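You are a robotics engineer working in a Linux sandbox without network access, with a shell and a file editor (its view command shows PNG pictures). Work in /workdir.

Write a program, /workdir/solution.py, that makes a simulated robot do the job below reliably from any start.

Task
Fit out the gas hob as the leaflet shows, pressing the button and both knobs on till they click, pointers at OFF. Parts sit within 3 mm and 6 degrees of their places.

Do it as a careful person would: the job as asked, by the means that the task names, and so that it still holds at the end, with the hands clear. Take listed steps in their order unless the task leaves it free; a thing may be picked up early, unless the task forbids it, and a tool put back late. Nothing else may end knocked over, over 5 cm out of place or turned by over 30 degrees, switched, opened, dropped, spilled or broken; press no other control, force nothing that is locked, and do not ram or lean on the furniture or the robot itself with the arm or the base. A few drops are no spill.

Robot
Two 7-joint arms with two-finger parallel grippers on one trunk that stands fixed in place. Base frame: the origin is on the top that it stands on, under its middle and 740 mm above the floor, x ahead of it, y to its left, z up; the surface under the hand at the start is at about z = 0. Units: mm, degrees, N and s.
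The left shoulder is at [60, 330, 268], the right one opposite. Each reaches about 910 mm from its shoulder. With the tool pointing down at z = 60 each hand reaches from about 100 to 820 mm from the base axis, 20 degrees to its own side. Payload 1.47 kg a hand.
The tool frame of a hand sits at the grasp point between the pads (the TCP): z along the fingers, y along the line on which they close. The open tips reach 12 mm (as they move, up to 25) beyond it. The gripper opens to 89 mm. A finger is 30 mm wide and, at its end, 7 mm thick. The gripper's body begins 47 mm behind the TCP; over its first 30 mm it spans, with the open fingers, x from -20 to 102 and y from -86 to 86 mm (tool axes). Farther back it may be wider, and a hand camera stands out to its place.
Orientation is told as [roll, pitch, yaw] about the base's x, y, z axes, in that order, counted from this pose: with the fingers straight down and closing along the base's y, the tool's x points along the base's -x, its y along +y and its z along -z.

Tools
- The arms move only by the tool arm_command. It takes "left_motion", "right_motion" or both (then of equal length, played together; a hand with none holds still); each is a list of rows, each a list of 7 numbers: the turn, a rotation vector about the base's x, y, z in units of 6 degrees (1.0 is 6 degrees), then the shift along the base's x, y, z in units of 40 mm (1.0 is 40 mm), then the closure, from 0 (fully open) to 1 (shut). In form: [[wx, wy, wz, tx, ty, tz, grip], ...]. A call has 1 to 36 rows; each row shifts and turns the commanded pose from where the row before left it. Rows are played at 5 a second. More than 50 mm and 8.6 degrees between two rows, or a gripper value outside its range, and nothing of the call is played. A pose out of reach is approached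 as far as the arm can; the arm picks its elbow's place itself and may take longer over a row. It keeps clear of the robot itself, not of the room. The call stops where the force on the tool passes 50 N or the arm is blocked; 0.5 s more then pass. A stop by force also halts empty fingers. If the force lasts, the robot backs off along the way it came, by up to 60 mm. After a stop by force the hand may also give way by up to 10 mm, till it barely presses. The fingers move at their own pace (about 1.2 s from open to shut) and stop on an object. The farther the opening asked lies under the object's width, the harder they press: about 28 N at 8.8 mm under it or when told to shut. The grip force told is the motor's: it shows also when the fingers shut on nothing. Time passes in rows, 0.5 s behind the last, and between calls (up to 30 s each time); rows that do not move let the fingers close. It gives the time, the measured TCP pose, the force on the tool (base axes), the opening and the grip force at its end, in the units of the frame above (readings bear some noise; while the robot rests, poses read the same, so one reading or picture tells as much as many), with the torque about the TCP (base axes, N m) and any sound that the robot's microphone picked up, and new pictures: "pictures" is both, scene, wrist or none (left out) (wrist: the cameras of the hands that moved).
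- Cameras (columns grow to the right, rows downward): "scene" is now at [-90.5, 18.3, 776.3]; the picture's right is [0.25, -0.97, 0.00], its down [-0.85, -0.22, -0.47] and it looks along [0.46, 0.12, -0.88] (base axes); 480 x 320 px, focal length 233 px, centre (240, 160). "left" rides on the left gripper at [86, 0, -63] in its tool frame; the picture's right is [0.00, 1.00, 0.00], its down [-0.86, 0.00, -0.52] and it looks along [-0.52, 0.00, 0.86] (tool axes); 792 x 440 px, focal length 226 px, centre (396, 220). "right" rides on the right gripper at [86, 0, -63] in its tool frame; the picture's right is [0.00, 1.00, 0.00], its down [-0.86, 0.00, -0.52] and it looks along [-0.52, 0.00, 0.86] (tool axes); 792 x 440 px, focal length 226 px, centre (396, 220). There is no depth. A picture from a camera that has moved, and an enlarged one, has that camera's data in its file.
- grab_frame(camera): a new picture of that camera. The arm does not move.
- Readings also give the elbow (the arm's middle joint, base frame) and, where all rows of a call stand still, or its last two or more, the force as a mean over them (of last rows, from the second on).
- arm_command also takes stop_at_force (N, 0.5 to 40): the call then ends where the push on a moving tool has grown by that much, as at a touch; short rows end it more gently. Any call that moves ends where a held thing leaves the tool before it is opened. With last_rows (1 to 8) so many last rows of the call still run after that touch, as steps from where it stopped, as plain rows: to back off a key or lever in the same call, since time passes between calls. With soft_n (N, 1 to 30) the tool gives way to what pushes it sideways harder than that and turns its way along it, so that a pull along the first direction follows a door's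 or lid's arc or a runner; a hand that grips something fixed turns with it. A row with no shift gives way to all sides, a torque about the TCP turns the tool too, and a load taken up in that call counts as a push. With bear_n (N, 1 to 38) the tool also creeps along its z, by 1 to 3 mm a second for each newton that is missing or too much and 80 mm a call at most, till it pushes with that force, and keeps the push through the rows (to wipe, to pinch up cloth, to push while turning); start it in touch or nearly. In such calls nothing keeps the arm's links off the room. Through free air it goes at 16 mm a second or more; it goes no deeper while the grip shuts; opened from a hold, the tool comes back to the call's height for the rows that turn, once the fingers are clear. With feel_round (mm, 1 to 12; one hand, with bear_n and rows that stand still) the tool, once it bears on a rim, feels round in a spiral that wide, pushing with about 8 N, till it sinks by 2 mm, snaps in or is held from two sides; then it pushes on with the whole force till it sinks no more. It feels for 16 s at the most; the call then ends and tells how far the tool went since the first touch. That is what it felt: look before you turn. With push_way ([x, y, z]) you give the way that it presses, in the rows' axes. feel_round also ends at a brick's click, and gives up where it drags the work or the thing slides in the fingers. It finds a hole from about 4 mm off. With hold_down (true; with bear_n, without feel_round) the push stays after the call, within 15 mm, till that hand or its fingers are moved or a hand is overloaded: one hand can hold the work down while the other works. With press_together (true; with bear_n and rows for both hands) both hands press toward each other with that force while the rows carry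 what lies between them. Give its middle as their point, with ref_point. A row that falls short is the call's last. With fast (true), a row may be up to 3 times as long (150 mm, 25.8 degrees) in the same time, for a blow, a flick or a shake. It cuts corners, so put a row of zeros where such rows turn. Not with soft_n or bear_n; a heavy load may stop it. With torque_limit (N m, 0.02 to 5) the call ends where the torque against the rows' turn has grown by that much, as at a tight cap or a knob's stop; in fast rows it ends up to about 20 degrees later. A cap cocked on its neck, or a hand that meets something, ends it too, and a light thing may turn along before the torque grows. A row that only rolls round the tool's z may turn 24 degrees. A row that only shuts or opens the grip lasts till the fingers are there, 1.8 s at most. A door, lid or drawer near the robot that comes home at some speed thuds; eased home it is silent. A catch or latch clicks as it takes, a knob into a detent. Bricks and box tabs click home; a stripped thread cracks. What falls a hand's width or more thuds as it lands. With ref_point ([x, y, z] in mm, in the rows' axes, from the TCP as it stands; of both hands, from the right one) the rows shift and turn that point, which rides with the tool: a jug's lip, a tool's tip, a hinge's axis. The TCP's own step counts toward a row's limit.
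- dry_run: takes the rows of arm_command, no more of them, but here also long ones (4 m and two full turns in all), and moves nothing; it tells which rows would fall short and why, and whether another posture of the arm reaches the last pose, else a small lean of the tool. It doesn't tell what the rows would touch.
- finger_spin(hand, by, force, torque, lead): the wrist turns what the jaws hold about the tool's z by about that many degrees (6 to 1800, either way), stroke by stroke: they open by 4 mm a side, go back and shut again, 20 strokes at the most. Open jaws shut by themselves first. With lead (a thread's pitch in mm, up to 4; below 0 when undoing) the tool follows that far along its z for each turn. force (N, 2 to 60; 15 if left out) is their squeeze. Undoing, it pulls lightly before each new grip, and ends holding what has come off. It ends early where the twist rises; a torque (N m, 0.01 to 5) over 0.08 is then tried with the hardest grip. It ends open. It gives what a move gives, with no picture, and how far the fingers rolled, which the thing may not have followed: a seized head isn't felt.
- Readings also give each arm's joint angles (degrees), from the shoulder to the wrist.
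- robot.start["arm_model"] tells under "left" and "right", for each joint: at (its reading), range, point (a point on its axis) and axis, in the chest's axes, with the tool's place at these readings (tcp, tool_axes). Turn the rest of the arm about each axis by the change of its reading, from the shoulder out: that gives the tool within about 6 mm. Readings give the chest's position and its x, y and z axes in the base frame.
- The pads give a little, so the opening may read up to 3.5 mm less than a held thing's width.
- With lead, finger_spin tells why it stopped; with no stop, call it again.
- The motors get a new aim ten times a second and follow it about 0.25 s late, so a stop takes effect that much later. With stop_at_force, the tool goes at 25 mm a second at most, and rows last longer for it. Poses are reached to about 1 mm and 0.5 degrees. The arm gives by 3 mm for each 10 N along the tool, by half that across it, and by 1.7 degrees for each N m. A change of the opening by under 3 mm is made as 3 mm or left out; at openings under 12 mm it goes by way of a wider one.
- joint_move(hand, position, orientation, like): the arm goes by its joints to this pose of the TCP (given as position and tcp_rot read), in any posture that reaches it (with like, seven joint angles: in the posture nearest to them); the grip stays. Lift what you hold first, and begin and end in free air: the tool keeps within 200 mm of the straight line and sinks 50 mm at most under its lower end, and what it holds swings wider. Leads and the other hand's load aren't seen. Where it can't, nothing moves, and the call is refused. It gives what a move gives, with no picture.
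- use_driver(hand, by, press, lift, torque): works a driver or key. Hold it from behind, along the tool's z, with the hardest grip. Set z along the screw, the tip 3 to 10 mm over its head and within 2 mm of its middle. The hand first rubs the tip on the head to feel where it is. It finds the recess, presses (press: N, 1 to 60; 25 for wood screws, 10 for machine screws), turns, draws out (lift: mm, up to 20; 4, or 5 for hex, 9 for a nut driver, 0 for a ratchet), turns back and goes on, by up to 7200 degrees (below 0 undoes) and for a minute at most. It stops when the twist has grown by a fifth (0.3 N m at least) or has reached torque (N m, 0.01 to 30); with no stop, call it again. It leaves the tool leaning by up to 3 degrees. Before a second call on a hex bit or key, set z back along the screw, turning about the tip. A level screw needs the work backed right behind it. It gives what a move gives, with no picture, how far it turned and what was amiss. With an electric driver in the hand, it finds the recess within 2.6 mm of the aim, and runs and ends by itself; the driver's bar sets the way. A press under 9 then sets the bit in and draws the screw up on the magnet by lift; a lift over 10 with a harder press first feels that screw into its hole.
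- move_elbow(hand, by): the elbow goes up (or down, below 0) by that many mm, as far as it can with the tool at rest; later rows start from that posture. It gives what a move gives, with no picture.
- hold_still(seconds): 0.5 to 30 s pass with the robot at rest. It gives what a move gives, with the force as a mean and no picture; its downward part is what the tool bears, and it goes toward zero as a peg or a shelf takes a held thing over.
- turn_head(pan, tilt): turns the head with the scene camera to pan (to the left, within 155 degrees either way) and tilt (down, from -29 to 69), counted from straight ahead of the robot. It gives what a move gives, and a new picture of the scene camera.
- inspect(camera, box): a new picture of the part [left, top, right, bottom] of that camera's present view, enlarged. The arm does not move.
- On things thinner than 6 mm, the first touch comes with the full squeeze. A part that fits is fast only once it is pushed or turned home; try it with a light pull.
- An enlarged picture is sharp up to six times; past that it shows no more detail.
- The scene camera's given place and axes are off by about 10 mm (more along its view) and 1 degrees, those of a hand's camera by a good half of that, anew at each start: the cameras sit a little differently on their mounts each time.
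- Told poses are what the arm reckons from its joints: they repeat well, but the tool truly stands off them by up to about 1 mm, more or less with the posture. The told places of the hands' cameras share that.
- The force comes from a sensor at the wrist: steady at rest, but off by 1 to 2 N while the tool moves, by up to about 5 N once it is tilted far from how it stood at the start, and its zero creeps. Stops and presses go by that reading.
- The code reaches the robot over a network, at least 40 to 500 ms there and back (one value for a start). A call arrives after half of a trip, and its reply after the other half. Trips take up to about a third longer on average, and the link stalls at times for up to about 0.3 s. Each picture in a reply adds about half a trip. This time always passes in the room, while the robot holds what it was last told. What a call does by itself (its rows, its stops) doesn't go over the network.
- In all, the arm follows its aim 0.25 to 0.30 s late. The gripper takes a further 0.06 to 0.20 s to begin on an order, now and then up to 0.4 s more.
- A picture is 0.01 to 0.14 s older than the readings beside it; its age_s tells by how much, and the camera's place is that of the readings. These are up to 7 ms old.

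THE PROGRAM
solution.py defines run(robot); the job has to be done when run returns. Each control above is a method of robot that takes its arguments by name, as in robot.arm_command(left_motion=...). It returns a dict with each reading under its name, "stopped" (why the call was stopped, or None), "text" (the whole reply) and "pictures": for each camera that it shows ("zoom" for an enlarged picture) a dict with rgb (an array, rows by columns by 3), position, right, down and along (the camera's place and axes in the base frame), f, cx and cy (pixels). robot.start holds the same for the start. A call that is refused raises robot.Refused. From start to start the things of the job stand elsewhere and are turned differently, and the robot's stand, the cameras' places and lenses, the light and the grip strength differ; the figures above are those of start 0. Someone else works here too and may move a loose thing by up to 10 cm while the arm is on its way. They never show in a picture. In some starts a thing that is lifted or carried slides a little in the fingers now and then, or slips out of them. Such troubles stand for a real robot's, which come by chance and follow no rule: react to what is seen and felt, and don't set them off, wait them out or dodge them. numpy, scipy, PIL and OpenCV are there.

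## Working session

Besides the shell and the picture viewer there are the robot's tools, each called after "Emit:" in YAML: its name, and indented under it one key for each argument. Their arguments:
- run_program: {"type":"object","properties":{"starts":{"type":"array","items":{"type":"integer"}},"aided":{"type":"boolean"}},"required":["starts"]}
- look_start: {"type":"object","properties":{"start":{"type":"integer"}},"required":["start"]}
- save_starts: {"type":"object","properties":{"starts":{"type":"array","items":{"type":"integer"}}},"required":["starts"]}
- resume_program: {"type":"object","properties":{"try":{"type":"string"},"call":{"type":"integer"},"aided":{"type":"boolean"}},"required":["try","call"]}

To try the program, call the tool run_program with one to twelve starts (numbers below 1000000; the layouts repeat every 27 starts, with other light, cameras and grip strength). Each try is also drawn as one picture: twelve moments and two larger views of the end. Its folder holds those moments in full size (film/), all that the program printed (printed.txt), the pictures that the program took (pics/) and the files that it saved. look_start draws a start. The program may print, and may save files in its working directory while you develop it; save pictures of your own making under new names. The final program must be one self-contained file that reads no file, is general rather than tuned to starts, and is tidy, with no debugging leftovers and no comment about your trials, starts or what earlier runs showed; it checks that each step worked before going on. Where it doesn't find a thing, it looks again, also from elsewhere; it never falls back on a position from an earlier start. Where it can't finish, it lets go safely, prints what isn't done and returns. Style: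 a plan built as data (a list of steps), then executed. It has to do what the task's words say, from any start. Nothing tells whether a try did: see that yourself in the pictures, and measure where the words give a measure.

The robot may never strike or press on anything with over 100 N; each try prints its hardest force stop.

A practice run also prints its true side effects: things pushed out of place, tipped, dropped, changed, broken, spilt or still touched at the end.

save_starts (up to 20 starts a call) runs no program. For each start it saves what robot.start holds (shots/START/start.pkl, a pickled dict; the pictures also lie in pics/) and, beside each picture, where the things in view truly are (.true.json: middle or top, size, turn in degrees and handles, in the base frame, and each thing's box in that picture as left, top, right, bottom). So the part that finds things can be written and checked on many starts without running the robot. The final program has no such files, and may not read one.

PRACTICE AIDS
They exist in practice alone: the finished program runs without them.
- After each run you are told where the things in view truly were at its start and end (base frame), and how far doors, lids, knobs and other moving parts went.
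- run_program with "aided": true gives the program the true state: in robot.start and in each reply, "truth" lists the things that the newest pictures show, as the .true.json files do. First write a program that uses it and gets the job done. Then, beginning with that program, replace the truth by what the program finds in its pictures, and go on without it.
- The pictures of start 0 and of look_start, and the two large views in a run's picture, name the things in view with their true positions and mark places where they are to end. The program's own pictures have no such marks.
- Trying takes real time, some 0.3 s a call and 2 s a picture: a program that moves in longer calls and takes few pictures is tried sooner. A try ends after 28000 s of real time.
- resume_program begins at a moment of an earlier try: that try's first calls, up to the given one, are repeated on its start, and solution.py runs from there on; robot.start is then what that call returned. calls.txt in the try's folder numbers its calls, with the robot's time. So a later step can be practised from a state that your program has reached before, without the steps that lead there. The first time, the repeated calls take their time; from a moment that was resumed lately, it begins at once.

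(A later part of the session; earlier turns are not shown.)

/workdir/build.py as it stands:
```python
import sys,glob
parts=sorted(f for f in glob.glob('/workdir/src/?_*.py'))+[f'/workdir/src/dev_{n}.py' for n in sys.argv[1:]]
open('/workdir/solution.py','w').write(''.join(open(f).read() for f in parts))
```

```bash
cd /workdir && ls && wc -l src/*.py && python3 build.py log && wc -l solution.py && cat src/a_base.py
```

```text
base.py
body.py
build.py
data.py
dryan.py
exp.py
head.py
k1.py
kin.py
lay.py
mont.py
off1.py
off2.py
off2d.py
p.py
pics
runs
shots
solution.py
src
start0
t.py
t2.py
t3.py
top.py
v
vis.py
x.py
   274 src/a_base.py
   321 src/b_arm.py
   158 src/c_choose.py
   189 src/d_hand.py
    33 src/dev_dry.py
    61 src/dev_log.py
     4 src/dev_surv.py
    17 src/dev_t.py
    52 src/dev_truth.py
   120 src/e_view.py
   318 src/f_find.py
   185 src/g_eyes.py
   219 src/h_work.py
  1951 total
1845 solution.py
"""Fit out a gas hob: burner crowns, burner caps, pan supports, knobs and spark button.

The robot surveys the bench with its cameras, calibrates them on the hob, builds the plan as a list
of steps and carries these out one by one, checking each by touch, sound and sight.
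Units are mm, degrees and N; a pose is a 4 x 4 matrix in the base frame.
"""
import itertools
import math
from dataclasses import dataclass, field

import cv2
import numpy as np
from scipy.ndimage import gaussian_filter1d
from scipy.spatial.distance import cdist
from scipy.spatial.transform import Rotation


class Setback(Exception):
    """An action did not work out; its step may be tried again."""


class HobMoved(Setback):
    """The bench has to be surveyed anew."""


# ----------------------------------------------------------------------------------------------------
# Geometry

X, Y, Z = range(3)
UP = np.array([0.0, 0.0, 1.0])
TOOL_DOWN = np.diag([-1.0, 1.0, -1.0])


def norm(vectors):
    return np.linalg.norm(vectors, axis=-1)


def unit(vectors):
    return vectors / np.maximum(norm(vectors), 1e-9)[..., None]


def wrap(angle, period=360.0):
    return (angle + period / 2) % period - period / 2


def turn(axis, degrees):
    """Rotation matrices about a coordinate axis, for one angle or many."""
    angle = np.radians(np.asarray(degrees, float))
    i, j = (axis + 1) % 3, (axis + 2) % 3
    rotation = np.zeros(angle.shape + (3, 3))
    rotation[..., axis, axis] = 1
    rotation[..., i, i] = rotation[..., j, j] = np.cos(angle)
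    rotation[..., j, i], rotation[..., i, j] = np.sin(angle), -np.sin(angle)
    return rotation


def rotation_by(vector):
    return Rotation.from_rotvec(vector, degrees=True).as_matrix()


def make_pose(position, rotation=np.eye(3)):
    pose = np.eye(4)
    pose[:3, :3], pose[:3, 3] = rotation, position
    return pose


def upright(x, y, z=0.0, yaw=0.0):
    return make_pose([x, y, z], turn(Z, yaw))


def raised(pose, height):
    return make_pose(pose[:3, 3] + height * UP, pose[:3, :3])


def inverse(pose):
    return np.linalg.inv(pose)


def apply(pose, points):
    return np.asarray(points, float) @ pose[:3, :3].T + pose[:3, 3]


def yaw_of(pose):
    return math.degrees(math.atan2(pose[1, 0], pose[0, 0]))


def tilt_of(pose):
    return math.degrees(math.acos(min(abs(pose[2, 2]), 1.0)))


def apart(a, b):
    """Horizontal distance between two poses."""
    return float(norm(a[:2, 3] - b[:2, 3]))


def angle_between(a, b):
    return math.degrees(Rotation.from_matrix(a[:3, :3] @ b[:3, :3].T).magnitude())


def ring(radius, z, count=24):
    angles = np.arange(count) * 2 * np.pi / count
    return np.stack([radius * np.cos(angles), radius * np.sin(angles), np.full(count, float(z))], 1)


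def placed(spheres, pose):
    return np.c_[apply(pose, spheres[:, :3]), spheres[:, 3]]


def beads(start, end, radius, count):
    """Spheres (x, y, z, radius) strung along a line."""
    return [(*point, radius) for point in np.linspace(start, end, count)]


# ----------------------------------------------------------------------------------------------------
# The hob, its parts and the plan

@dataclass(frozen=True)
class Kind:
    """A kind of part. Its frame stands on the middle of its foot."""
    name: str
    colour: str
    radius: float       # of the rim, or half the side of a pan support
    rim: float          # height at which the rim begins
    height: float
    tip_height: float   # of the fingertips above the foot, when it is gripped
    width: float        # between the fingers, when it is gripped
    period: float       # it looks the same after this turn; 0 for any turn


LARGE_CROWN = Kind("large burner crown", "light", 30, 9, 20, 10.5, 60, 0)
SMALL_CROWN = Kind("small burner crown", "light", 23, 9, 20, 10.5, 46, 0)
LARGE_CAP = Kind("large burner cap", "dark", 30, 7, 16, 9.0, 60, 0)
SMALL_CAP = Kind("small burner cap", "dark", 23, 7, 16, 9.0, 46, 0)
SUPPORT = Kind("pan support", "dark", 79, 28, 48, 37.5, 8, 90)
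KNOB = Kind("knob", "dark", 18, 0, 24, 8.0, 36, 360)
BUTTON = Kind("spark button", "red", 11, 0, 18, 6.0, 22, 0)
ROUND_KINDS = (LARGE_CROWN, SMALL_CROWN, LARGE_CAP, SMALL_CAP, KNOB, BUTTON)
SUPPORT_LEG = 74.0      # the legs stand this far from the middle along both axes
SUPPORT_HOLD = 42.0     # a pan support is taken by one of its bars, this far from the middle

# The hob's x points to its controls and its y from the spindles to their OFF dots.
PLATE_HALF, PLATE_Z = np.array([229.5, 114.7]), 42.0
LARGE_CUP, SMALL_CUP, CUP_Z = (-135.0, 0.0), (42.0, 0.0), 56.0
SPINDLES, BUTTON_STEM = ((183.0, 72.0), (183.0, -2.0)), (183.0, -74.0)
OFF_DOTS = ((183.2, 99.4), (183.2, 25.3))
ELECTRODES = ((42, 32), (53, 31), (-135, 39), (-124, 38))
SOCKETS = ((116, 74), (-32, -74), (-61, 74), (-209, -74))

LEAFLET_HALF, LEAFLET_HEIGHT, LEAFLET_LEAN = np.array([210.0, 96.5]), 268.0, 0.48


@dataclass(frozen=True)
class Step:
    """Put one part on its seat, given in the hob's frame; some are then pressed on till they click."""
    label: str
    kind: Kind
    seat: tuple
    lead: float             # this far above its seat the part first meets the hob
    press: bool = False


PLAN = [
    Step("small crown on its cup", SMALL_CROWN, (*SMALL_CUP, 47.0), 9.0),
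    Step("large crown on its cup", LARGE_CROWN, (*LARGE_CUP, 47.0), 9.0),
    Step("small cap on its crown", SMALL_CAP, (*SMALL_CUP, 60.0), 7.0),
    Step("large cap on its crown", LARGE_CAP, (*LARGE_CUP, 60.0), 7.0),
    Step("pan support over the small burner", SUPPORT, (*SMALL_CUP, 42.0), 5.0),
    Step("pan support over the large burner", SUPPORT, (*LARGE_CUP, 42.0), 5.0),
    Step("rear knob, pointer at OFF", KNOB, (*SPINDLES[0], 45.0), 11.0, press=True),
    Step("front knob, pointer at OFF", KNOB, (*SPINDLES[1], 45.0), 11.0, press=True),
    Step("spark button", BUTTON, (*BUTTON_STEM, 45.0), 8.5, press=True),
]


# ----------------------------------------------------------------------------------------------------
# What is known of the bench

@dataclass(eq=False)
class Part:
    kind: Kind
    pose: np.ndarray


@dataclass
class Block:
    """An obstacle that rises from the bench: a box with rounded corners. Its +y face may lean back."""
    pose: np.ndarray
    half: tuple
    rounding: float
    top: float
    lean: float = 0.0

    def distance(self, points):
        flat = (points[..., :2] - self.pose[:2, 3]) @ self.pose[:2, :2]
        outside = np.abs(flat) - self.half
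        if self.lean:
            face = (flat[..., 1] - self.half[1] + self.lean * points[..., 2]) / math.hypot(1, self.lean)
            outside[..., 1] = np.maximum(outside[..., 1], face)
        sideways = norm(np.maximum(outside, 0)) + np.minimum(outside.max(-1), 0) - self.rounding
        above = points[..., 2] - self.top
        return np.hypot(np.maximum(sideways, 0), np.maximum(above, 0)) + np.minimum(
            np.maximum(sideways, above), 0)

    def hides(self, points, eye, margin=3.0):
        """Whether the block, less its rounding, stands between the eye and the points."""
        faces = np.array([[1, 0, 0], [-1, 0, 0], [0, 1, self.lean], [0, -1, 0], [0, 0, 1]])
        limits = np.r_[np.repeat(self.half, 2), self.top] + margin
        at_points, at_eye = (apply(inverse(self.pose), p) @ faces.T - limits for p in (points, eye))
        crossing = at_points / np.where(at_points == at_eye, 1e-9, at_points - at_eye)
        enters = np.where(at_points > 0, np.where(at_eye > 0, 2, crossing), 0).max(-1)
        return enters < np.where((at_points <= 0) & (at_eye > 0), crossing, 1).min(-1)


def block_of(part):
    kind, top = part.kind, part.pose[2, 3] + part.kind.height
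    flat = upright(*part.pose[:2, 3], 0, yaw_of(part.pose))
    if kind is SUPPORT:
        return Block(flat, (kind.radius, kind.radius), 0, top)
    return Block(flat, (0, 0), kind.radius, top)


@dataclass
class Bench:
    top: np.ndarray = None          # pose of the bench top's middle; its y points away from the wall
    top_half: np.ndarray = None
    hob: np.ndarray = None
    leaflet: np.ndarray = None      # its y points out of the printed face
    loose: list = field(default_factory=list)
    fitted: list = field(default_factory=list)      # the steps whose parts are on their seats
    last_seen: dict = field(default_factory=dict)   # for a kind, where such a part went missing

    def holds(self, points):
        """Whether the points are over the bench top."""
        return (np.abs(apply(inverse(self.top), points)[..., :2]) < self.top_half).all(-1)

    def seat(self, step):
        return self.hob @ upright(*step.seat)

    def hob_blocks(self):
        posts = [(LARGE_CUP, 32, CUP_Z), (SMALL_CUP, 25, CUP_Z), (BUTTON_STEM, 4, 54)]
        posts += [(xy, 3, 57) for xy in SPINDLES] + [(xy, 3.5, 66) for xy in ELECTRODES]
        return [Block(self.hob, PLATE_HALF, 0, PLATE_Z)] + [
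            Block(self.hob @ upright(*xy), (0, 0), radius, top) for xy, radius, top in posts]

    def forget(self, part):
        self.last_seen[part.kind] = part.pose
        self.loose = [other for other in self.loose if other is not part]

    def still_loose(self, kind):
        """How many parts of a kind have yet to be fitted."""
        return sum(step.kind is kind and step not in self.fitted for step in PLAN)

    def screens(self):
        """The hob and the leaflet, which hide parts of the bench."""
        return [self.hob_blocks()[0], Block(self.leaflet, LEAFLET_HALF, 0, LEAFLET_HEIGHT, LEAFLET_LEAN)]

    def obstacles(self, without=None):
        """All that stands on the bench, less what stands right at the pose `without`."""
        length, depth = self.top_half
        room = [Block(self.top @ upright(0, -depth - 500), (4000, 500), 0, 4000)]
        room += [Block(self.top @ upright(side * (length + 900), 0), (500, 4000), 0, 4000) for side in (1, -1)]
        if self.hob is None or self.leaflet is None:
            return room + [Block(self.top, (4000, 4000), 0, LEAFLET_HEIGHT)]
        blocks = self.hob_blocks() + [block_of(part) for part in self.loose]
        blocks += [block_of(Part(step.kind, self.seat(step))) for step in self.fitted]
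        if without is not None:
            blocks[1:] = [block for block in blocks[1:] if apart(block.pose, without) > 6]
        return room + self.screens()[1:] + blocks

    def carrying_height(self):
        """Height of a carried part's foot: enough to pass over the hob and all that is on it."""
        return max([66.0] + [step.seat[2] + step.kind.height for step in self.fitted]) + 22
```

```bash
cd /workdir && cat src/h_work.py && cat src/dev_log.py
```

```text
# ----------------------------------------------------------------------------------------------------
# Doing the steps

TRIES_PER_STEP = 12
LOW_HOVER = 30.0
SEATED_WITHIN = 1.8
PRESS_FORCES = (20, 40, 40)


class Fitter:
    def __init__(self, robot):
        self.bench = Bench()
        self.rig = Rig(robot, self.bench)
        self.eyes = Eyes(self.rig)
        self.chooser = Chooser(self.bench, self.rig.hands)

    def approach(self, move):
        """Come down over the part in two stages, looking at it each time. Gives the way down to the grip."""
        hand, part = move.hand, move.part
        hand.set_opening(part.kind.width + OPEN_TO_TAKE)
        for _ in range(4):
            descent = self.chooser.taking(hand, move.grip, part.pose, None if hand.is_parked else hand.posture)
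            if descent is None:
                raise Setback(f"the {part.kind.name} needs another grip")
            hand.travel(descent.hover)
            for height in (LOW_HOVER, 0):
                before = part.pose
                self.eyes.measure_loose(hand, part)
                pose = followed(descent.pose, before, part)
                room = hand.space(self.bench.obstacles(without=part.pose)).tool_clearance(pose)
                if apart(pose, descent.pose) > 12 or angle_between(pose, descent.pose) > 10 or room < LEAST_ROOM:
                    break
                descent.pose = pose
                if not height:
                    return descent
                if not hand.glide(raised(pose, descent.height)) or not hand.glide(raised(pose, height)):
                    hand.failed.append(descent.hover)
                    break
            hand.rise(descent.pose[2, 3] + descent.height)
        raise Setback(f"the hand does not get down to the {part.kind.name}")

    def grasp(self, move):
        hand, kind = move.hand, move.part.kind
        descent = self.approach(move)
        there = hand.glide(raised(descent.pose, LOW_HOVER)) and hand.glide(descent.pose, 5, stop_at_force=6)
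        if there:
            hand.set_opening(0)
        else:
            hand.failed.append(descent.hover)
        if not there or abs(hand.opening - kind.width) > 4.5:
            hand.set_opening(kind.width + OPEN_TO_TAKE)
            raise Setback(f"the fingers did not get hold of the {kind.name}")
        return descent

    def take(self, move):
        hand, part = move.hand, move.part
        descent = self.grasp(move)
        self.bench.forget(part)
        hand.held = Grip(part.kind, inverse(part.pose) @ hand.pose, move.grip.pitch)
        self.eyes.measure_held(hand, tolerance=3)
        hand.glide(raised(descent.pose, descent.height), 12)
        self.eyes.measure_held(hand)

    def let_go(self, hand, width, height):
        hand.held = None
        hand.set_opening(width + OPEN_TO_LEAVE)
        hand.rise(height)

    def slide(self, move):
        hand, part = move.hand, move.part
        descent = self.grasp(move)
        start = hand.pose
        hand.glide(make_pose(move.slide + 2 * UP) @ hand.aim, 5, stop_at_force=12)
        part.pose = make_pose((hand.pose[:3, 3] - start[:3, 3]) * [1, 1, 0]) @ part.pose
        self.let_go(hand, part.kind.width + 6, descent.pose[2, 3] + descent.height)

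    def bring_over(self, hand, place, free):
        """Carry the held part over a place; gives the way down and the pose that the part is to have."""
        descent = self.chooser.leaving(hand, hand.held, place, free, hand.posture)
        if descent is None:
            raise Setback(f"the {hand.held.kind.name} cannot be put there with this grip")
        hand.travel(descent.hover)
        return descent, descent.pose @ inverse(hand.held.tool)

    def put_down(self, hand, place):
        kind = hand.held.kind
        descent, place = self.bring_over(hand, place, free=True)
        hand.glide(raised(descent.pose, -4), 4, stop_at_force=3)
        self.bench.loose.append(Part(kind, place))
        self.let_go(hand, kind.width, descent.pose[2, 3] + descent.height)

    def put_away(self, hand):
        """Set the held part down on the nearest free place, or else on what is under it."""
        part = Part(hand.held.kind, hand.pose @ inverse(hand.held.tool))
        hand.rise(hand.aim[2, 3] + self.bench.carrying_height() - part.pose[2, 3])
        places = [place for place in self.chooser.free_places(part) if hand.reaches_well(place)]
        for place in places[:20]:
            if self.chooser.leaving(hand, hand.held, place, free=True):
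                return self.put_down(hand, place)
        return self.lower_and_let_go(hand)

    def lower_and_let_go(self, hand):
        kind, height = hand.held.kind, hand.aim[2, 3]
        self.bench.last_seen[kind] = hand.pose
        hand.glide(raised(hand.aim, -height), 5, stop_at_force=3)
        self.let_go(hand, kind.width, height)

    def lower_onto_seat(self, hand, step, target):
        """Lower the part until it bears, feeling for the seat if it catches. Tells whether it sank home."""
        def is_home():
            return hand.pose[2, 3] - target[2, 3] < SEATED_WITHIN

        heavy = step.kind is SUPPORT
        if not hand.settle(raised(target, step.lead + 3)):
            return False
        hand.glide(raised(hand.aim, -step.lead - 9), 2, stop_at_force=10 if heavy else 5)
        if not is_home():
            hand.command(hand.still(2), bear_n=12 if heavy else 8, feel_round=4)
            hand.aim = hand.pose
            hand.check_load()
        return is_home()

    def fit(self, hand, step):
        """Put the held part on its seat and let go."""
        descent, place = self.bring_over(hand, self.bench.seat(step), free=False)
        on_hob = inverse(self.bench.hob) @ place
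        self.eyes.measure_held(hand)
        for _ in range(3):
            if not hand.glide(raised(self.bench.hob @ on_hob @ hand.held.tool, step.lead + 14), 12):
                hand.failed.append(descent.hover)
                break
            self.eyes.measure_hob(hand)
            self.eyes.measure_held(hand)
            target = self.bench.hob @ on_hob @ hand.held.tool
            if self.lower_onto_seat(hand, step, target):
                self.bench.fitted.append(step)
                self.let_go(hand, step.kind.width, descent.pose[2, 3] + descent.height)
                return self.eyes.check_seated(hand, step)
            hand.rise(target[2, 3] + step.lead + 14)
        raise Setback(f"the {step.kind.name} does not go onto its seat")

    def press(self, hand, step, clicks_before):
        """Press a seated part with the shut fingertips until it has clicked."""
        top = step.seat[2] + step.kind.height + tip_reach(0)
        over, height = make_pose([*self.bench.seat(step)[:2, 3], top], hand.aim[:3, :3]), hand.aim[2, 3]
        hand.set_opening(0)
        for force in PRESS_FORCES:
            if self.rig.clicks > clicks_before:
                break
            hand.glide(raised(over, 6))
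            hand.glide(raised(over, -20), 1, stop_at_force=force)
        hand.rise(height)
        self.eyes.check_seated(hand, step)
        return self.rig.clicks > clicks_before

    def advance(self, step):
        """Make the next move toward a step. Tells whether the step is done."""
        self.eyes.make_sure_of(step.kind)
        move = self.chooser.choose(step)
        if move.slide is not None:
            self.slide(move)
            return False
        self.take(move)
        if move.onward is not None:
            self.put_down(move.hand, move.onward)
            return False
        clicks = self.rig.clicks
        self.fit(move.hand, step)
        if step.press and not self.press(move.hand, step, clicks):
            print(f"Not done: {step.label}; it is on its seat, but no click was heard.")
        return True

    def clear_hands(self):
        """Put down what is held and lift the hands clear of everything."""
        for hand in self.rig.hands:
            for release in (self.put_away, self.lower_and_let_go):
                try:
                    if hand.held:
                        release(hand)
                except Setback as setback:
                    print(setback)
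            hand.rise(self.bench.carrying_height() + 40)

    def do(self, step):
        for _ in range(TRIES_PER_STEP):
            try:
                if self.advance(step):
                    return
            except Setback as setback:
                print(f"{step.label}: {setback}")
                self.clear_hands()
                if isinstance(setback, HobMoved):
                    self.eyes.survey()
        raise Setback(f"giving up on this step: {step.label}")

    def work_through(self, plan):
        """Carry out the plan and look it over. Gives the steps whose parts are out of place."""
        self.eyes.find_bench()
        self.eyes.survey()
        for step in plan:
            self.do(step)
        return self.eyes.out_of_place(next(hand for hand in self.rig.hands if not hand.is_parked))


def followed(tool, before, part):
    """The tool's pose, moved along with a part that was thought to stand at `before`."""
    turned = wrap(yaw_of(part.pose) - yaw_of(before), part.kind.period) if part.kind.period else 0
    return upright(*part.pose[:3, 3], turned) @ upright(*-before[:3, 3]) @ tool


def run(robot):
    fitter, amiss = Fitter(robot), []
    try:
        amiss = fitter.work_through(PLAN)
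    except (Setback, robot.Refused) as trouble:
        print(trouble)
    fitter.clear_hands()
    undone = [step.label for step in PLAN if step in amiss or step not in fitter.bench.fitted]
    print("Not done: " + "; ".join(undone) if undone else "The hob is fitted out.")


# ======== development logging
import sys, pickle, time, traceback, os
np.set_printoptions(precision=1, suppress=True, linewidth=200)
LOG = []; TAG = ['']
_call = Rig.call
def call(self, control, **a):
    self.n = getattr(self, 'n', 0) + 1
    try:
        r = _call(self, control, **a)
    except Exception as e:
        print('   REFUSED', self.n, control, {k: np.round(v, 0).tolist() if isinstance(v, list) else v for k, v in a.items() if 'motion' not in k}, str(e)[:160]); raise
    if r.get('pictures'): self.truth = r.get('truth')
    ex = [ln[:200] for ln in r['text'].split('\n') if not ln.startswith(('left_', 'right_', 'chest', 'head', 'time_s', 'truth')) and 'joints allow' not in ln] if 'time_s' in r and not r.get('pictures') else []
    ex = [e.replace("the commanded pose now lies on the row's line, as far along as the tool got", '').replace('the force on the tool changed by as much as was asked', 'touch') for e in ex]
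    if ex and not (len(ex) == 1 and 'touch; ' in ex[0] and a.get('stop_at_force') in (3, 5, 10, 20)):
        h = a.get('hand') or ('left' if 'left_motion' in a else 'right')
        print('  ', self.n, r['time_s'], control, h, r[h + '_position'], r[h + '_tcp_rot'], 'w', r[h + '_grip_width'], *ex)
    return r
Rig.call = call
_view = Eyes.view
def view(self, camera, picture, covers=()):
    v = _view(self, camera, picture, covers)
    hand = next((h for h in self.rig.hands if h.side == camera), None)
    f = sys._getframe(1); names = []
    while f is not None and len(names) < 5:
        names.append(f.f_code.co_name); f = f.f_back
    LOG.append(dict(n=getattr(self.rig, 'n', 0), camera=camera, by=names, step=TAG[0], picture={k: x for k, x in picture.items() if k != 'rgb'}, body=self.rig.spheres(), truth=getattr(self.rig, 'truth', None),
                    tool=hand and hand.pose, opening=hand and hand.opening, mount=self.cameras[camera].mount.copy(), held=hand and hand.held and (hand.held.kind.name, hand.held.tool),
                    hob=self.bench.hob, leaflet=self.bench.leaflet, top=(self.bench.top, self.bench.top_half), loose=[(p.kind.name, p.pose) for p in self.bench.loose], fitted=[PLAN.index(s) for s in self.bench.fitted]))
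    return v
Eyes.view = view
def after(cls, name, fn):
    old = getattr(cls, name)
    def new(self, *a, **k):
        r = old(self, *a, **k); fn(self, r, *a); return r
    setattr(cls, name, new)
_do = Fitter.do
def do(self, step, *a):
    TAG[0] = step.label; print('==', step.label, 'call', self.rig.n, 't', self.rig.readings['time_s'], 'pic', len(LOG))
    return _do(self, step, *a)
Fitter.do = do
after(Chooser, 'choose', lambda s, m, step: print('   move', m.hand.side, m.grip.pitch, m.part.pose[:3, 3].round(), '' if m.onward is None else m.onward[:2, 3].round(), '' if m.slide is None else m.slide.round()))
after(Eyes, 'survey', lambda s, r: print('hob', s.bench.hob[:2, 3], round(yaw_of(s.bench.hob), 1), 'leaflet', s.bench.leaflet[:2, 3], 'parts', len(s.bench.loose), s.cameras['left'].mount, s.cameras['right'].mount))
after(Fitter, 'lower_onto_seat', lambda s, r, hand, step, t: print('   home', r, (hand.pose - t)[:3, 3] @ t[:3, :3] * [1, 1, -1]))
after(Eyes, 'on_seat', lambda s, r, views, step: print('   on seat', r[1], (r[0].pose - s.bench.seat(step))[:2, 3], f'{wrap(yaw_of(r[0].pose) - yaw_of(s.bench.hob), step.kind.period or 1e-9):.1f} {r[0].agreement:.2f} {r[0].in_sight:.2f}'))
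_held = fit_held
def fit_held(view, grip, tool, tolerance):
    f = _held(view, grip, tool, tolerance); p = tool @ inverse(grip.tool); d = (f.pose - p)[:3, 3] @ tool[:3, :3]
    if np.abs(d).max() > (2.5 if tolerance > 1 else .7) or f.sureness < .62: print('   SLID pic', len(LOG) - 1, d, f'tilt {tilt_of(f.pose):.1f} {f.agreement:.2f} {f.in_sight:.2f}')
    return f
_run = run
def run(robot):
    real = sys.stdout; sys.stdout = open('out.txt', 'w', buffering=1); t0 = time.time()
    try:
        _run(robot)
    except Exception:
        print(traceback.format_exc())
    print('real s', round(time.time() - t0), 'cpu', round(time.process_time()))
    pickle.dump(LOG, open('log.pkl', 'wb')); sys.stdout = real
```

Emit:
run_program:
  starts: [0,3,4,7]

```text
start 0: the program ran to its end; ended at 498 s after 324 calls; force stops 0; side effects: none; picture: runs/021_start0/film.png
truly, at the start (base frame, mm): gas hob middle [306.0, 206.0, 33.0], turned -89.0 degrees; large burner crown middle [173.0, 491.0, 10.0], turned -77.0 degrees; large burner cap middle [315.0, 646.0, 8.0], turned 74.0 degrees; pan support middle [492.0, 572.0, 24.0], turned 42.0 degrees; small burner crown middle [127.0, -104.0, 10.0], turned 141.0 degrees; small burner cap middle [113.0, -200.0, 8.0], turned -56.0 degrees; pan support middle [399.0, -222.0, 24.0], turned 4.0 degrees; hob knob middle [393.0, -72.0, 12.0], turned 6.0 degrees; spark button middle [234.0, -216.0, 9.0], turned 167.0 degrees; gas hob leaflet middle [661.0, 216.0, 133.0], turned -90.0 degrees
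truly, at the end (base frame, mm): gas hob middle [306.0, 206.0, 33.0], turned -89.0 degrees; large burner cap middle [305.0, 342.0, 68.0], turned 31.0 degrees; pan support middle [306.0, 164.0, 66.0], turned 1.0 degrees; small burner cap middle [307.0, 164.0, 68.0], turned -27.0 degrees; pan support middle [304.0, 341.0, 66.0], turned -89.0 degrees; hob knob middle [306.0, 23.0, 56.0], turned -89.0 degrees; hob knob middle [380.0, 24.0, 56.0], turned -90.0 degrees; spark button middle [234.0, 22.0, 53.0], turned -178.0 degrees; gas hob leaflet middle [661.0, 216.0, 133.0], turned -90.0 degrees

start 3: the program ran to its end; ended at 813 s after 436 calls; force stops 0; side effects: none; picture: runs/021_start3/film.png
truly, at the start (base frame, mm): gas hob middle [324.0, 105.0, 33.0], turned -86.0 degrees; large burner cap middle [56.0, 133.0, 8.0], turned 143.0 degrees; pan support middle [487.0, 480.0, 24.0], turned -148.0 degrees; small burner crown middle [93.0, -127.0, 10.0], turned -85.0 degrees; small burner cap middle [218.0, -255.0, 8.0], turned -90.0 degrees; pan support middle [482.0, -246.0, 24.0], turned 110.0 degrees; hob knob middle [156.0, 258.0, 12.0], turned -71.0 degrees; hob knob middle [332.0, -268.0, 12.0], turned -31.0 degrees; spark button middle [239.0, -200.0, 9.0], turned -22.0 degrees; gas hob leaflet middle [659.0, 106.0, 133.0], turned -91.0 degrees
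truly, at the end (base frame, mm): gas hob middle [324.0, 105.0, 33.0], turned -86.0 degrees; large burner cap middle [315.0, 239.0, 68.0], turned 87.0 degrees; pan support middle [314.0, 239.0, 66.0], turned -176.0 degrees; small burner crown middle [328.0, 62.0, 57.0], turned -56.0 degrees; small burner cap middle [328.0, 62.0, 68.0], turned -41.0 degrees; pan support middle [327.0, 63.0, 66.0], turned 94.0 degrees; hob knob middle [336.0, -78.0, 56.0], turned -87.0 degrees; hob knob middle [410.0, -73.0, 56.0], turned -81.0 degrees; spark button middle [264.0, -83.0, 53.0], turned -18.0 degrees; gas hob leaflet middle [659.0, 106.0, 133.0], turned -91.0 degrees

start 4: the program ran to its end; ended at 458 s after 329 calls; force stops 1, the hardest at 52 N; side effects: none; picture: runs/021_start4/film.png
truly, at the start (base frame, mm): gas hob middle [385.0, 406.0, 33.0], turned -129.0 degrees; large burner crown middle [430.0, 737.0, 10.0], turned 108.0 degrees; large burner cap middle [548.0, 644.0, 8.0], turned 140.0 degrees; pan support middle [825.0, 486.0, 24.0], turned -115.0 degrees; small burner crown middle [105.0, 203.0, 10.0], turned 154.0 degrees; small burner cap middle [356.0, 70.0, 8.0], turned -89.0 degrees; pan support middle [290.0, -97.0, 24.0], turned 106.0 degrees; hob knob middle [326.0, 625.0, 12.0], turned -37.0 degrees; hob knob middle [167.0, 81.0, 12.0], turned 154.0 degrees; spark button middle [49.0, 94.0, 9.0], turned 2.0 degrees; gas hob leaflet middle [662.0, 196.0, 133.0], turned -130.0 degrees
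truly, at the end (base frame, mm): gas hob middle [385.0, 406.0, 33.0], turned -129.0 degrees; large burner crown middle [470.0, 512.0, 57.0], turned 142.0 degrees; large burner cap middle [470.0, 511.0, 68.0], turned 101.0 degrees; pan support middle [469.0, 511.0, 66.0], turned 141.0 degrees; small burner crown middle [359.0, 373.0, 57.0], turned 36.0 degrees; small burner cap middle [358.0, 373.0, 68.0], turned -83.0 degrees; pan support middle [359.0, 373.0, 66.0], turned -129.0 degrees; hob knob middle [327.0, 218.0, 56.0], turned -128.0 degrees; hob knob middle [269.0, 264.0, 56.0], turned -128.0 degrees; spark button middle [213.0, 309.0, 53.0], turned 66.0 degrees; gas hob leaflet middle [662.0, 196.0, 133.0], turned -130.0 degrees

start 7: the program ran to its end; ended at 444 s after 314 calls; force stops 0; side effects: none; picture: runs/021_start7/film.png
truly, at the start (base frame, mm): gas hob middle [469.0, -329.0, 33.0], turned 53.0 degrees; large burner crown middle [304.0, -223.0, 10.0], turned -137.0 degrees; large burner cap middle [121.0, -51.0, 8.0], turned 107.0 degrees; pan support middle [343.0, 177.0, 24.0], turned 164.0 degrees; small burner crown middle [655.0, -658.0, 10.0], turned 2.0 degrees; small burner cap middle [725.0, -501.0, 8.0], turned -78.0 degrees; pan support middle [832.0, -328.0, 24.0], turned -31.0 degrees; hob knob middle [236.0, -80.0, 12.0], turned 66.0 degrees; hob knob middle [594.0, -476.0, 12.0], turned -122.0 degrees; spark button middle [635.0, -439.0, 9.0], turned -13.0 degrees; gas hob leaflet middle [676.0, -2.0, 133.0], turned -40.0 degrees
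truly, at the end (base frame, mm): gas hob middle [470.0, -329.0, 33.0], turned 53.0 degrees; large burner crown middle [388.0, -436.0, 57.0], turned -173.0 degrees; large burner cap middle [388.0, -436.0, 68.0], turned 72.0 degrees; pan support middle [496.0, -296.0, 66.0], turned 142.0 degrees; small burner crown middle [496.0, -295.0, 57.0], turned 8.0 degrees; small burner cap middle [496.0, -296.0, 68.0], turned -85.0 degrees; pan support middle [388.0, -437.0, 66.0], turned -127.0 degrees; hob knob middle [524.0, -140.0, 56.0], turned 51.0 degrees; hob knob middle [582.0, -185.0, 56.0], turned 51.0 degrees; spark button middle [639.0, -229.0, 53.0], turned -6.0 degrees; gas hob leaflet middle [676.0, -2.0, 133.0], turned -40.0 degrees
```

```bash
cd /workdir && cat src/g_eyes.py && cat src/d_hand.py
```

```text
# ----------------------------------------------------------------------------------------------------
# Looking

SEAT_TOLERANCE, POINTER_TOLERANCE = 2.7, 4.5


class Eyes:
    """Takes the pictures and keeps the bench's record up to date from them."""

    def __init__(self, rig):
        self.rig, self.bench = rig, rig.bench
        self.cameras = {name: Camera(picture) for name, picture in rig.robot.start["pictures"].items()}

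    def view(self, camera, picture, covers=()):
        return View(picture, self.cameras[camera], np.vstack([self.rig.spheres(), *covers]))

    def wide(self, hand, covers=()):
        return self.view(hand.side, self.rig.call("grab_frame", camera=hand.side)["pictures"][hand.side], covers)

    def zoomed(self, hand, kind, pose):
        """An enlarged picture of a part."""
        told = self.rig.robot.start["pictures"][hand.side]
        size, focal = np.array(np.shape(told["rgb"])[1::-1]), told["f"]
        camera = hand.pose @ HAND_CAMERA @ self.cameras[hand.side].correction()
        local = apply(inverse(camera), apply(pose, [0, 0, 0.7 * kind.height]))
        reach = size * np.clip((1.3 * kind.radius + 14) * focal / local[2] / size[1], 1 / 12, 1 / 2)
        middle = np.clip(size / 2 + focal * local[:2] / local[2], reach, size - reach)
        box = [round(edge) for edge in (*(middle - reach), *(middle + reach))]
        return self.view(hand.side, self.rig.call("inspect", camera=hand.side, box=box)["pictures"]["zoom"])

    def head_sweep(self, pans, tilt):
        return [self.view("scene", self.rig.call("turn_head", pan=pan, tilt=tilt)["pictures"]["scene"])
                for pan in pans]

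    def spin(self, hand, posture):
        """Pictures from one posture with the hand rolled to three angles."""
        views = []
        space = hand.space(self.bench.obstacles(), parked=True)
        for roll in (-120, 0, 120) if hand.posture[6] < 0 else (120, 0, -120):
            goal = np.r_[posture[:6], roll]
            if np.min(space.clearance(goal)) > 15 and hand.try_travel(goal):
                views.append(self.wide(hand))
        return views

    def lookouts(self, hand, near):
        """Postures high over the bench with their distances from a pose, the nearest first."""
        poses = [hand.round_shoulder(azimuth, radius, 400)
                 for azimuth in range(-90, 91, 45) for radius in (300, 540)]
        found = [(apart(pose, near), hand, hand.posture_for(pose)) for pose in poses if self.bench.holds(pose[:3, 3])]
        return sorted((lookout for lookout in found if lookout[2] is not None), key=lambda lookout: lookout[0])

    def hob_views(self, hand):
        """Pictures of the hob from close above, looking four ways."""
        spots = [self.bench.hob @ upright(x, y, 215) for x in range(-160, 161, 40) for y in (-50, 0, 50)]
        spots.sort(key=lambda spot: apart(spot, self.bench.hob) / 3 + abs(
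            norm(spot[:2, 3] - hand.arm.shoulder[:2]) - 420))
        views = []
        for roll in (-135, -45, 45, 135) if hand.posture[6] < 0 else (135, 45, -45, -135):
            for spot in spots:
                x, y = spot[:2, 3] - hand.arm.shoulder[:2]
                tool = turn(Z, math.degrees(math.atan2(y, x)) + 180 + roll) @ TOOL_DOWN
                posture = hand.posture_for(make_pose(spot[:3, 3] - tool @ [70, 0, 0], tool))
                if posture is not None:
                    views += [self.wide(hand)] if hand.try_travel(posture) else []
                    break
        return views

    def find_bench(self):
        views = []
        for pans, tilt in (((-85, 85, 15), 52), ((50, -50, -130, 130, 0), 65)):
            views += self.head_sweep(pans, tilt)
            found = find_bench_top(views)
            if found:
                self.bench.top, self.bench.top_half = found
                return
        raise Setback("the bench top is not in sight")

    def survey(self):
        """Find the hob, the leaflet and the parts, and calibrate the hands' cameras on the hob."""
        bench, hands, views = self.bench, self.rig.hands, []
        bench.hob = bench.leaflet = None
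        for lookouts in itertools.zip_longest(*(self.lookouts(hand, bench.top) for hand in hands)):
            for _, hand, posture in filter(None, lookouts):
                views += self.spin(hand, posture)
            bench.hob = find_hob(views, bench)
            bench.leaflet = None if bench.hob is None else find_leaflet(views, bench)
            if bench.leaflet is None:
                continue
            for hand in sorted(hands, key=lambda hand: hand.is_parked):
                views += self.hob_views(hand)
            fit = calibrate_on_hob(views, bench.hob, [self.cameras[hand.side] for hand in hands])
            bench.hob, bench.leaflet = fit.pose, find_leaflet(views, bench)
            if fit.agreement > 0.55 and bench.leaflet is not None:
                self.note_parts(views)
                return
            bench.hob = bench.leaflet = None
        raise Setback("the hob and its leaflet are not in sight")

    def note_parts(self, views, around=None):
        """Bring the list of loose parts up to date, the latest seen last. Gives those that were seen."""
        bench, blocks, seen = self.bench, self.bench.screens(), []
        for part in list(bench.loose):
            middle = apply(part.pose, [0, 0, part.kind.height / 2])
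            if around is None or norm((middle - around)[:2]) < CLOSE_BY:
                closest = views if part.kind is SUPPORT and around is not None else best_views(views, middle, blocks)
                fit = fit_part(closest, part.kind, part.pose, (7, 4, 2), blocks)
                if fit.is_sure:
                    part.pose = fit.pose
                    seen.append(part)
                elif looks_gone(closest, part, blocks):
                    bench.forget(part)
        for kind, fit in find_parts(views, bench, around):
            rivals = [part for part in bench.loose if apart(part.pose, fit.pose) < 25]
            if not any(part in seen or fit.in_sight < 0.85 for part in rivals):
                seen.append(Part(kind, fit.pose))
                bench.loose = [part for part in bench.loose if part not in rivals]
        ranked = seen + [part for part in reversed(bench.loose) if part not in seen]
        bench.loose = [part for index, part in enumerate(ranked)
                       if sum(other.kind is part.kind for other in ranked[:index]) < bench.still_loose(part.kind)][::-1]
        return [part for part in seen if part in bench.loose]

    def make_sure_of(self, kind):
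        """If no loose part of this kind is known, look for one from place after place."""
        def known():
            return any(part.kind is kind for part in self.bench.loose)

        if known():
            return
        near = self.bench.last_seen.get(kind, self.bench.top)
        lookouts = [lookout for hand in self.rig.hands for lookout in self.lookouts(hand, near)]
        for _, hand, posture in sorted(lookouts, key=lambda lookout: lookout[0] + 150 * lookout[1].is_parked):
            self.note_parts(self.spin(hand, posture))
            if known():
                return
        raise Setback(f"no {kind.name} is in sight")

    def measure_loose(self, hand, part):
        """Measure the part under the hand, and those round it."""
        if part not in self.note_parts([self.wide(hand)], hand.pose[:3, 3]):
            self.bench.forget(part)
            raise Setback(f"the {part.kind.name} is no longer where it was")

    def measure_held(self, hand, tolerance=0.7):
        """Measure how the part sits in the fingers."""
        grip = hand.held
        fit = fit_held(self.zoomed(hand, grip.kind, hand.pose @ inverse(grip.tool)), grip, hand.pose, tolerance)
        if fit.sureness < 0.5:
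            raise Setback(f"the {grip.kind.name} does not sit well in the fingers")
        hand.held = Grip(grip.kind, inverse(fit.pose) @ hand.pose, grip.pitch)

    def measure_hob(self, hand):
        """Measure the hob from the posture in which the hand is to work on it."""
        covers = [placed(part_spheres(step.kind), self.bench.seat(step)) for step in self.bench.fitted]
        covers.append(placed(part_spheres(hand.held.kind), hand.pose @ inverse(hand.held.tool)))
        fit = fit_shape([self.wide(hand, covers)], HOB_SHAPE, self.bench.hob, np.array([3, 3, 1, 0.2, 0.2, 1]),
                        (6, 3, 2, 1.5))
        if fit.agreement < 0.35:
            raise HobMoved("the hob is no longer where it was")
        here = apply(inverse(self.bench.hob), hand.pose[:3, 3] * [1, 1, 0] + CUP_Z * UP)
        self.bench.hob = upright(*apply(fit.pose, here)[:2], 0, yaw_of(fit.pose)) @ upright(*-here[:2])

    def on_seat(self, views, step):
        """Fits the step's part at its seat; gives the fit and whether the part sits as it should."""
        seat = self.bench.seat(step)
        fit = fit_part(views, step.kind, seat, (8, 5, 3, 1.5))
        turned = abs(wrap(yaw_of(fit.pose) - yaw_of(seat), step.kind.period)) if step.kind.period else 0
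        return fit, fit.is_sure and apart(fit.pose, seat) < SEAT_TOLERANCE and turned < POINTER_TOLERANCE

    def check_seated(self, hand, step):
        """Look at a part that was let go. One that is not on its seat counts as loose again."""
        fit, seated = self.on_seat([self.zoomed(hand, step.kind, self.bench.seat(step))], step)
        if not seated:
            self.bench.fitted.remove(step)
            self.bench.last_seen[step.kind] = fit.pose
            if fit.agreement > 0.3:
                self.bench.loose.append(Part(step.kind, raised(fit.pose, 2)))
            raise Setback(f"the {step.kind.name} is not on its seat")

    def out_of_place(self, hand):
        """The steps whose parts are not seen on their seats. A crown is hidden, but carries its cap."""
        views = self.hob_views(hand)
        return [step for step in self.bench.fitted if step.kind.colour != "light" and not self.on_seat(
            best_views(views, raised(self.bench.seat(step), step.kind.height)[:3, 3], ()), step)[1]]


# ----------------------------------------------------------------------------------------------------
# Moving the hands

PARKED = np.array([-155.0, -15, 0, 40, 0, -25, 0])      # upright over its own base, clear of all


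class Rig:
    """The robot with its latest readings and its two hands, of which one works while the other waits."""

    def __init__(self, robot, bench):
        self.robot, self.bench, self.readings = robot, bench, robot.start
        self.clicks = 0
        self.random = np.random.default_rng(0)
        self.hands = [Hand(self, side) for side in ("left", "right")]

    def call(self, control, **arguments):
        reply = getattr(self.robot, control)(**arguments)
        if "time_s" in reply:
            self.readings = reply
        self.clicks += any(sound in str(reply.get("heard")) for sound in ("snap", "click"))
        return reply

    def spheres(self):
        return np.vstack([hand.spheres(hand.posture) for hand in self.hands] + [MAST_SPHERES])


class Hand:
    def __init__(self, rig, side):
        self.rig, self.side, self.arm = rig, side, Arm(rig.robot.start, side)
        self.aim, self.closure = self.pose, 0.0     # as last commanded
        self.held = None                            # the Grip on the part that it carries
        self.is_parked = False
        self.failed = []                            # hovering postures that led to no grip
        self.refused = []                           # postures that the robot would not go to

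    def reading(self, name):
        return np.array(self.rig.readings[f"{self.side}_{name}"], float)

    @property
    def other(self):
        return next(hand for hand in self.rig.hands if hand is not self)

    @property
    def posture(self):
        return self.reading("joint angles")

    @property
    def pose(self):
        turned = Rotation.from_euler("xyz", self.reading("tcp_rot"), degrees=True)
        return make_pose(self.reading("position"), turned.as_matrix() @ TOOL_DOWN)

    @property
    def opening(self):
        return float(np.clip(self.reading("grip_width"), 0, FULL_OPENING))

    def spheres(self, posture):
        centres, radii, _ = self.arm.spheres(posture, hand_spheres(self.opening))
        return np.vstack([np.c_[centres[0], radii], self.arm.column])

    def space(self, blocks, opening=None, parked=False):
        """The room that this arm has with the other one where it is, or else parked."""
        other = self.other.spheres(PARKED if parked else self.other.posture)
        on_tool = hand_spheres(self.opening if opening is None else opening)
        return Space(self.arm, on_tool, blocks, other, self.failed)

    def travel_space(self):
        """On its way the hand keeps above all loose parts, wherever they may be."""
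        bench = self.rig.bench
        space = self.space(bench.obstacles() + [Block(bench.top, (4000, 4000), 0, SUPPORT.height)])
        if self.held:
            in_tool = inverse(self.held.tool)
            space.on_tool = np.vstack([space.on_tool, placed(part_spheres(self.held.kind), in_tool)])
            space.load_up = in_tool[:3, 2]
        return space

    def reaches_well(self, place):
        return 260 < norm(place[:2, 3] - self.arm.shoulder[:2]) < 620 and place[0, 3] > 100

    def round_shoulder(self, azimuth, radius, height):
        """A tool pose that points down, its camera outermost. The azimuth counts toward its own side."""
        azimuth *= 1 if self.side == "left" else -1
        x, y = (self.arm.shoulder + turn(Z, azimuth) @ [radius, 0, 0])[:2]
        return make_pose([x, y, height], turn(Z, azimuth + 180) @ TOOL_DOWN)

    def posture_for(self, pose, room=20.0):
        """An easy posture for a pose in free air, or None."""
        postures = self.arm.solve(pose)
        if len(postures):
            space = self.space(self.rig.bench.obstacles(), parked=True)
            postures = postures[np.min(space.clearance(postures), 0) > room]
        return postures[np.argmin(self.arm.awkwardness(postures))] if len(postures) else None

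    def park(self):
        if not self.is_parked:
            self.follow_route(PARKED)
            self.is_parked = True

    def travel(self, goal):
        """Go to a posture through free air, with the other hand out of the way."""
        self.other.park()
        self.follow_route(goal)

    def try_travel(self, goal):
        try:
            self.travel(goal)
        except Setback:
            return False
        return True

    def follow_route(self, goal):
        self.is_parked = False
        for _ in range(8):
            route = RouteSearch(self.travel_space(), self.posture, goal, self.refused).run(self.rig.random)
            if all(self.follow_line(a, b) for a, b in zip(route, route[1:])):
                return
        raise Setback(f"the {self.side} arm does not get to its goal")

    def follow_line(self, start, end, stretch=50.0):
        """Move by the joints, in stretches so short that the arm keeps to the planned line."""
        postures = np.linspace(start, end, 1 + math.ceil(max(np.abs(end - start)[:6].max(), 1) / stretch))
        for before, posture in zip(postures, postures[1:]):
            pose = self.arm.tool_pose(posture)
            angles = Rotation.from_matrix(pose[:3, :3] @ TOOL_DOWN).as_euler("xyz", degrees=True)
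            try:
                reply = self.rig.call("joint_move", hand=self.side, position=pose[:3, 3].tolist(),
                                      orientation=angles.tolist(), like=posture.tolist())
            except self.rig.robot.Refused:
                if stretch > 10 and self.follow_line(before, posture, stretch / 2.5):
                    continue
                self.refused.append(posture)
                return False
            self.aim = self.pose if reply["stopped"] else pose
            self.check_load()
            if reply["stopped"]:
                self.refused.append(posture)
            elbow = self.arm.frames(posture)[1][3][0]
            if reply["stopped"] or norm(self.reading("elbow") - elbow) > 60:
                return False
        return True

    def rows_to(self, target, stride):
        shift = target[:3, 3] - self.aim[:3, 3]
        twist = Rotation.from_matrix(target[:3, :3] @ self.aim[:3, :3].T).as_rotvec(degrees=True)
        count = int(np.clip(math.ceil(max(norm(shift) / stride, norm(twist) / 5)), 1, 33))
        return [[*(twist / count / 6), *(shift / count / 40), self.closure]] * count

    def command(self, rows, **options):
        return self.rig.call("arm_command", **{f"{self.side}_motion": rows}, **options)

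    def still(self, count):
        return [[0.0] * 6 + [self.closure]] * count

    def glide(self, target, stride=20.0, **options):
        """Move the tool along a straight line. Tells whether it arrived."""
        start = self.aim[:3, 3]
        reply = self.command(self.rows_to(target, stride), **options)
        arrived = not reply["stopped"] and norm(self.pose[:3, 3] - target[:3, 3]) < 3
        if arrived:
            self.aim = target
        else:
            way = unit(target[:3, 3] - start)
            self.aim = make_pose(start + way * (way @ (self.pose[:3, 3] - start)), self.aim[:3, :3])
        self.check_load()
        return arrived

    def settle(self, target):
        """Glide to a pose, then take out the error that the arm's readings show. Tells whether it arrived."""
        if not self.glide(target, 5, stop_at_force=10):
            return False
        self.glide(target @ inverse(self.pose) @ target)
        return True

    def rise(self, height):
        """Go straight up until the TCP is that high."""
        if height > self.aim[2, 3] + 1:
            self.glide(raised(self.aim, height - self.aim[2, 3]))

    def set_opening(self, opening):
        if abs(1 - opening / FULL_OPENING - self.closure) > 0.005:
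            self.closure = float(np.clip(1 - opening / FULL_OPENING, 0, 1))
            self.command(self.still(1))

    def check_load(self):
        if self.held and self.opening < min(self.held.kind.width - 5, self.held.kind.width / 2):
            kind, self.held = self.held.kind, None
            self.rig.bench.last_seen[kind] = self.pose
            raise Setback(f"the {kind.name} slipped out of the fingers")
```

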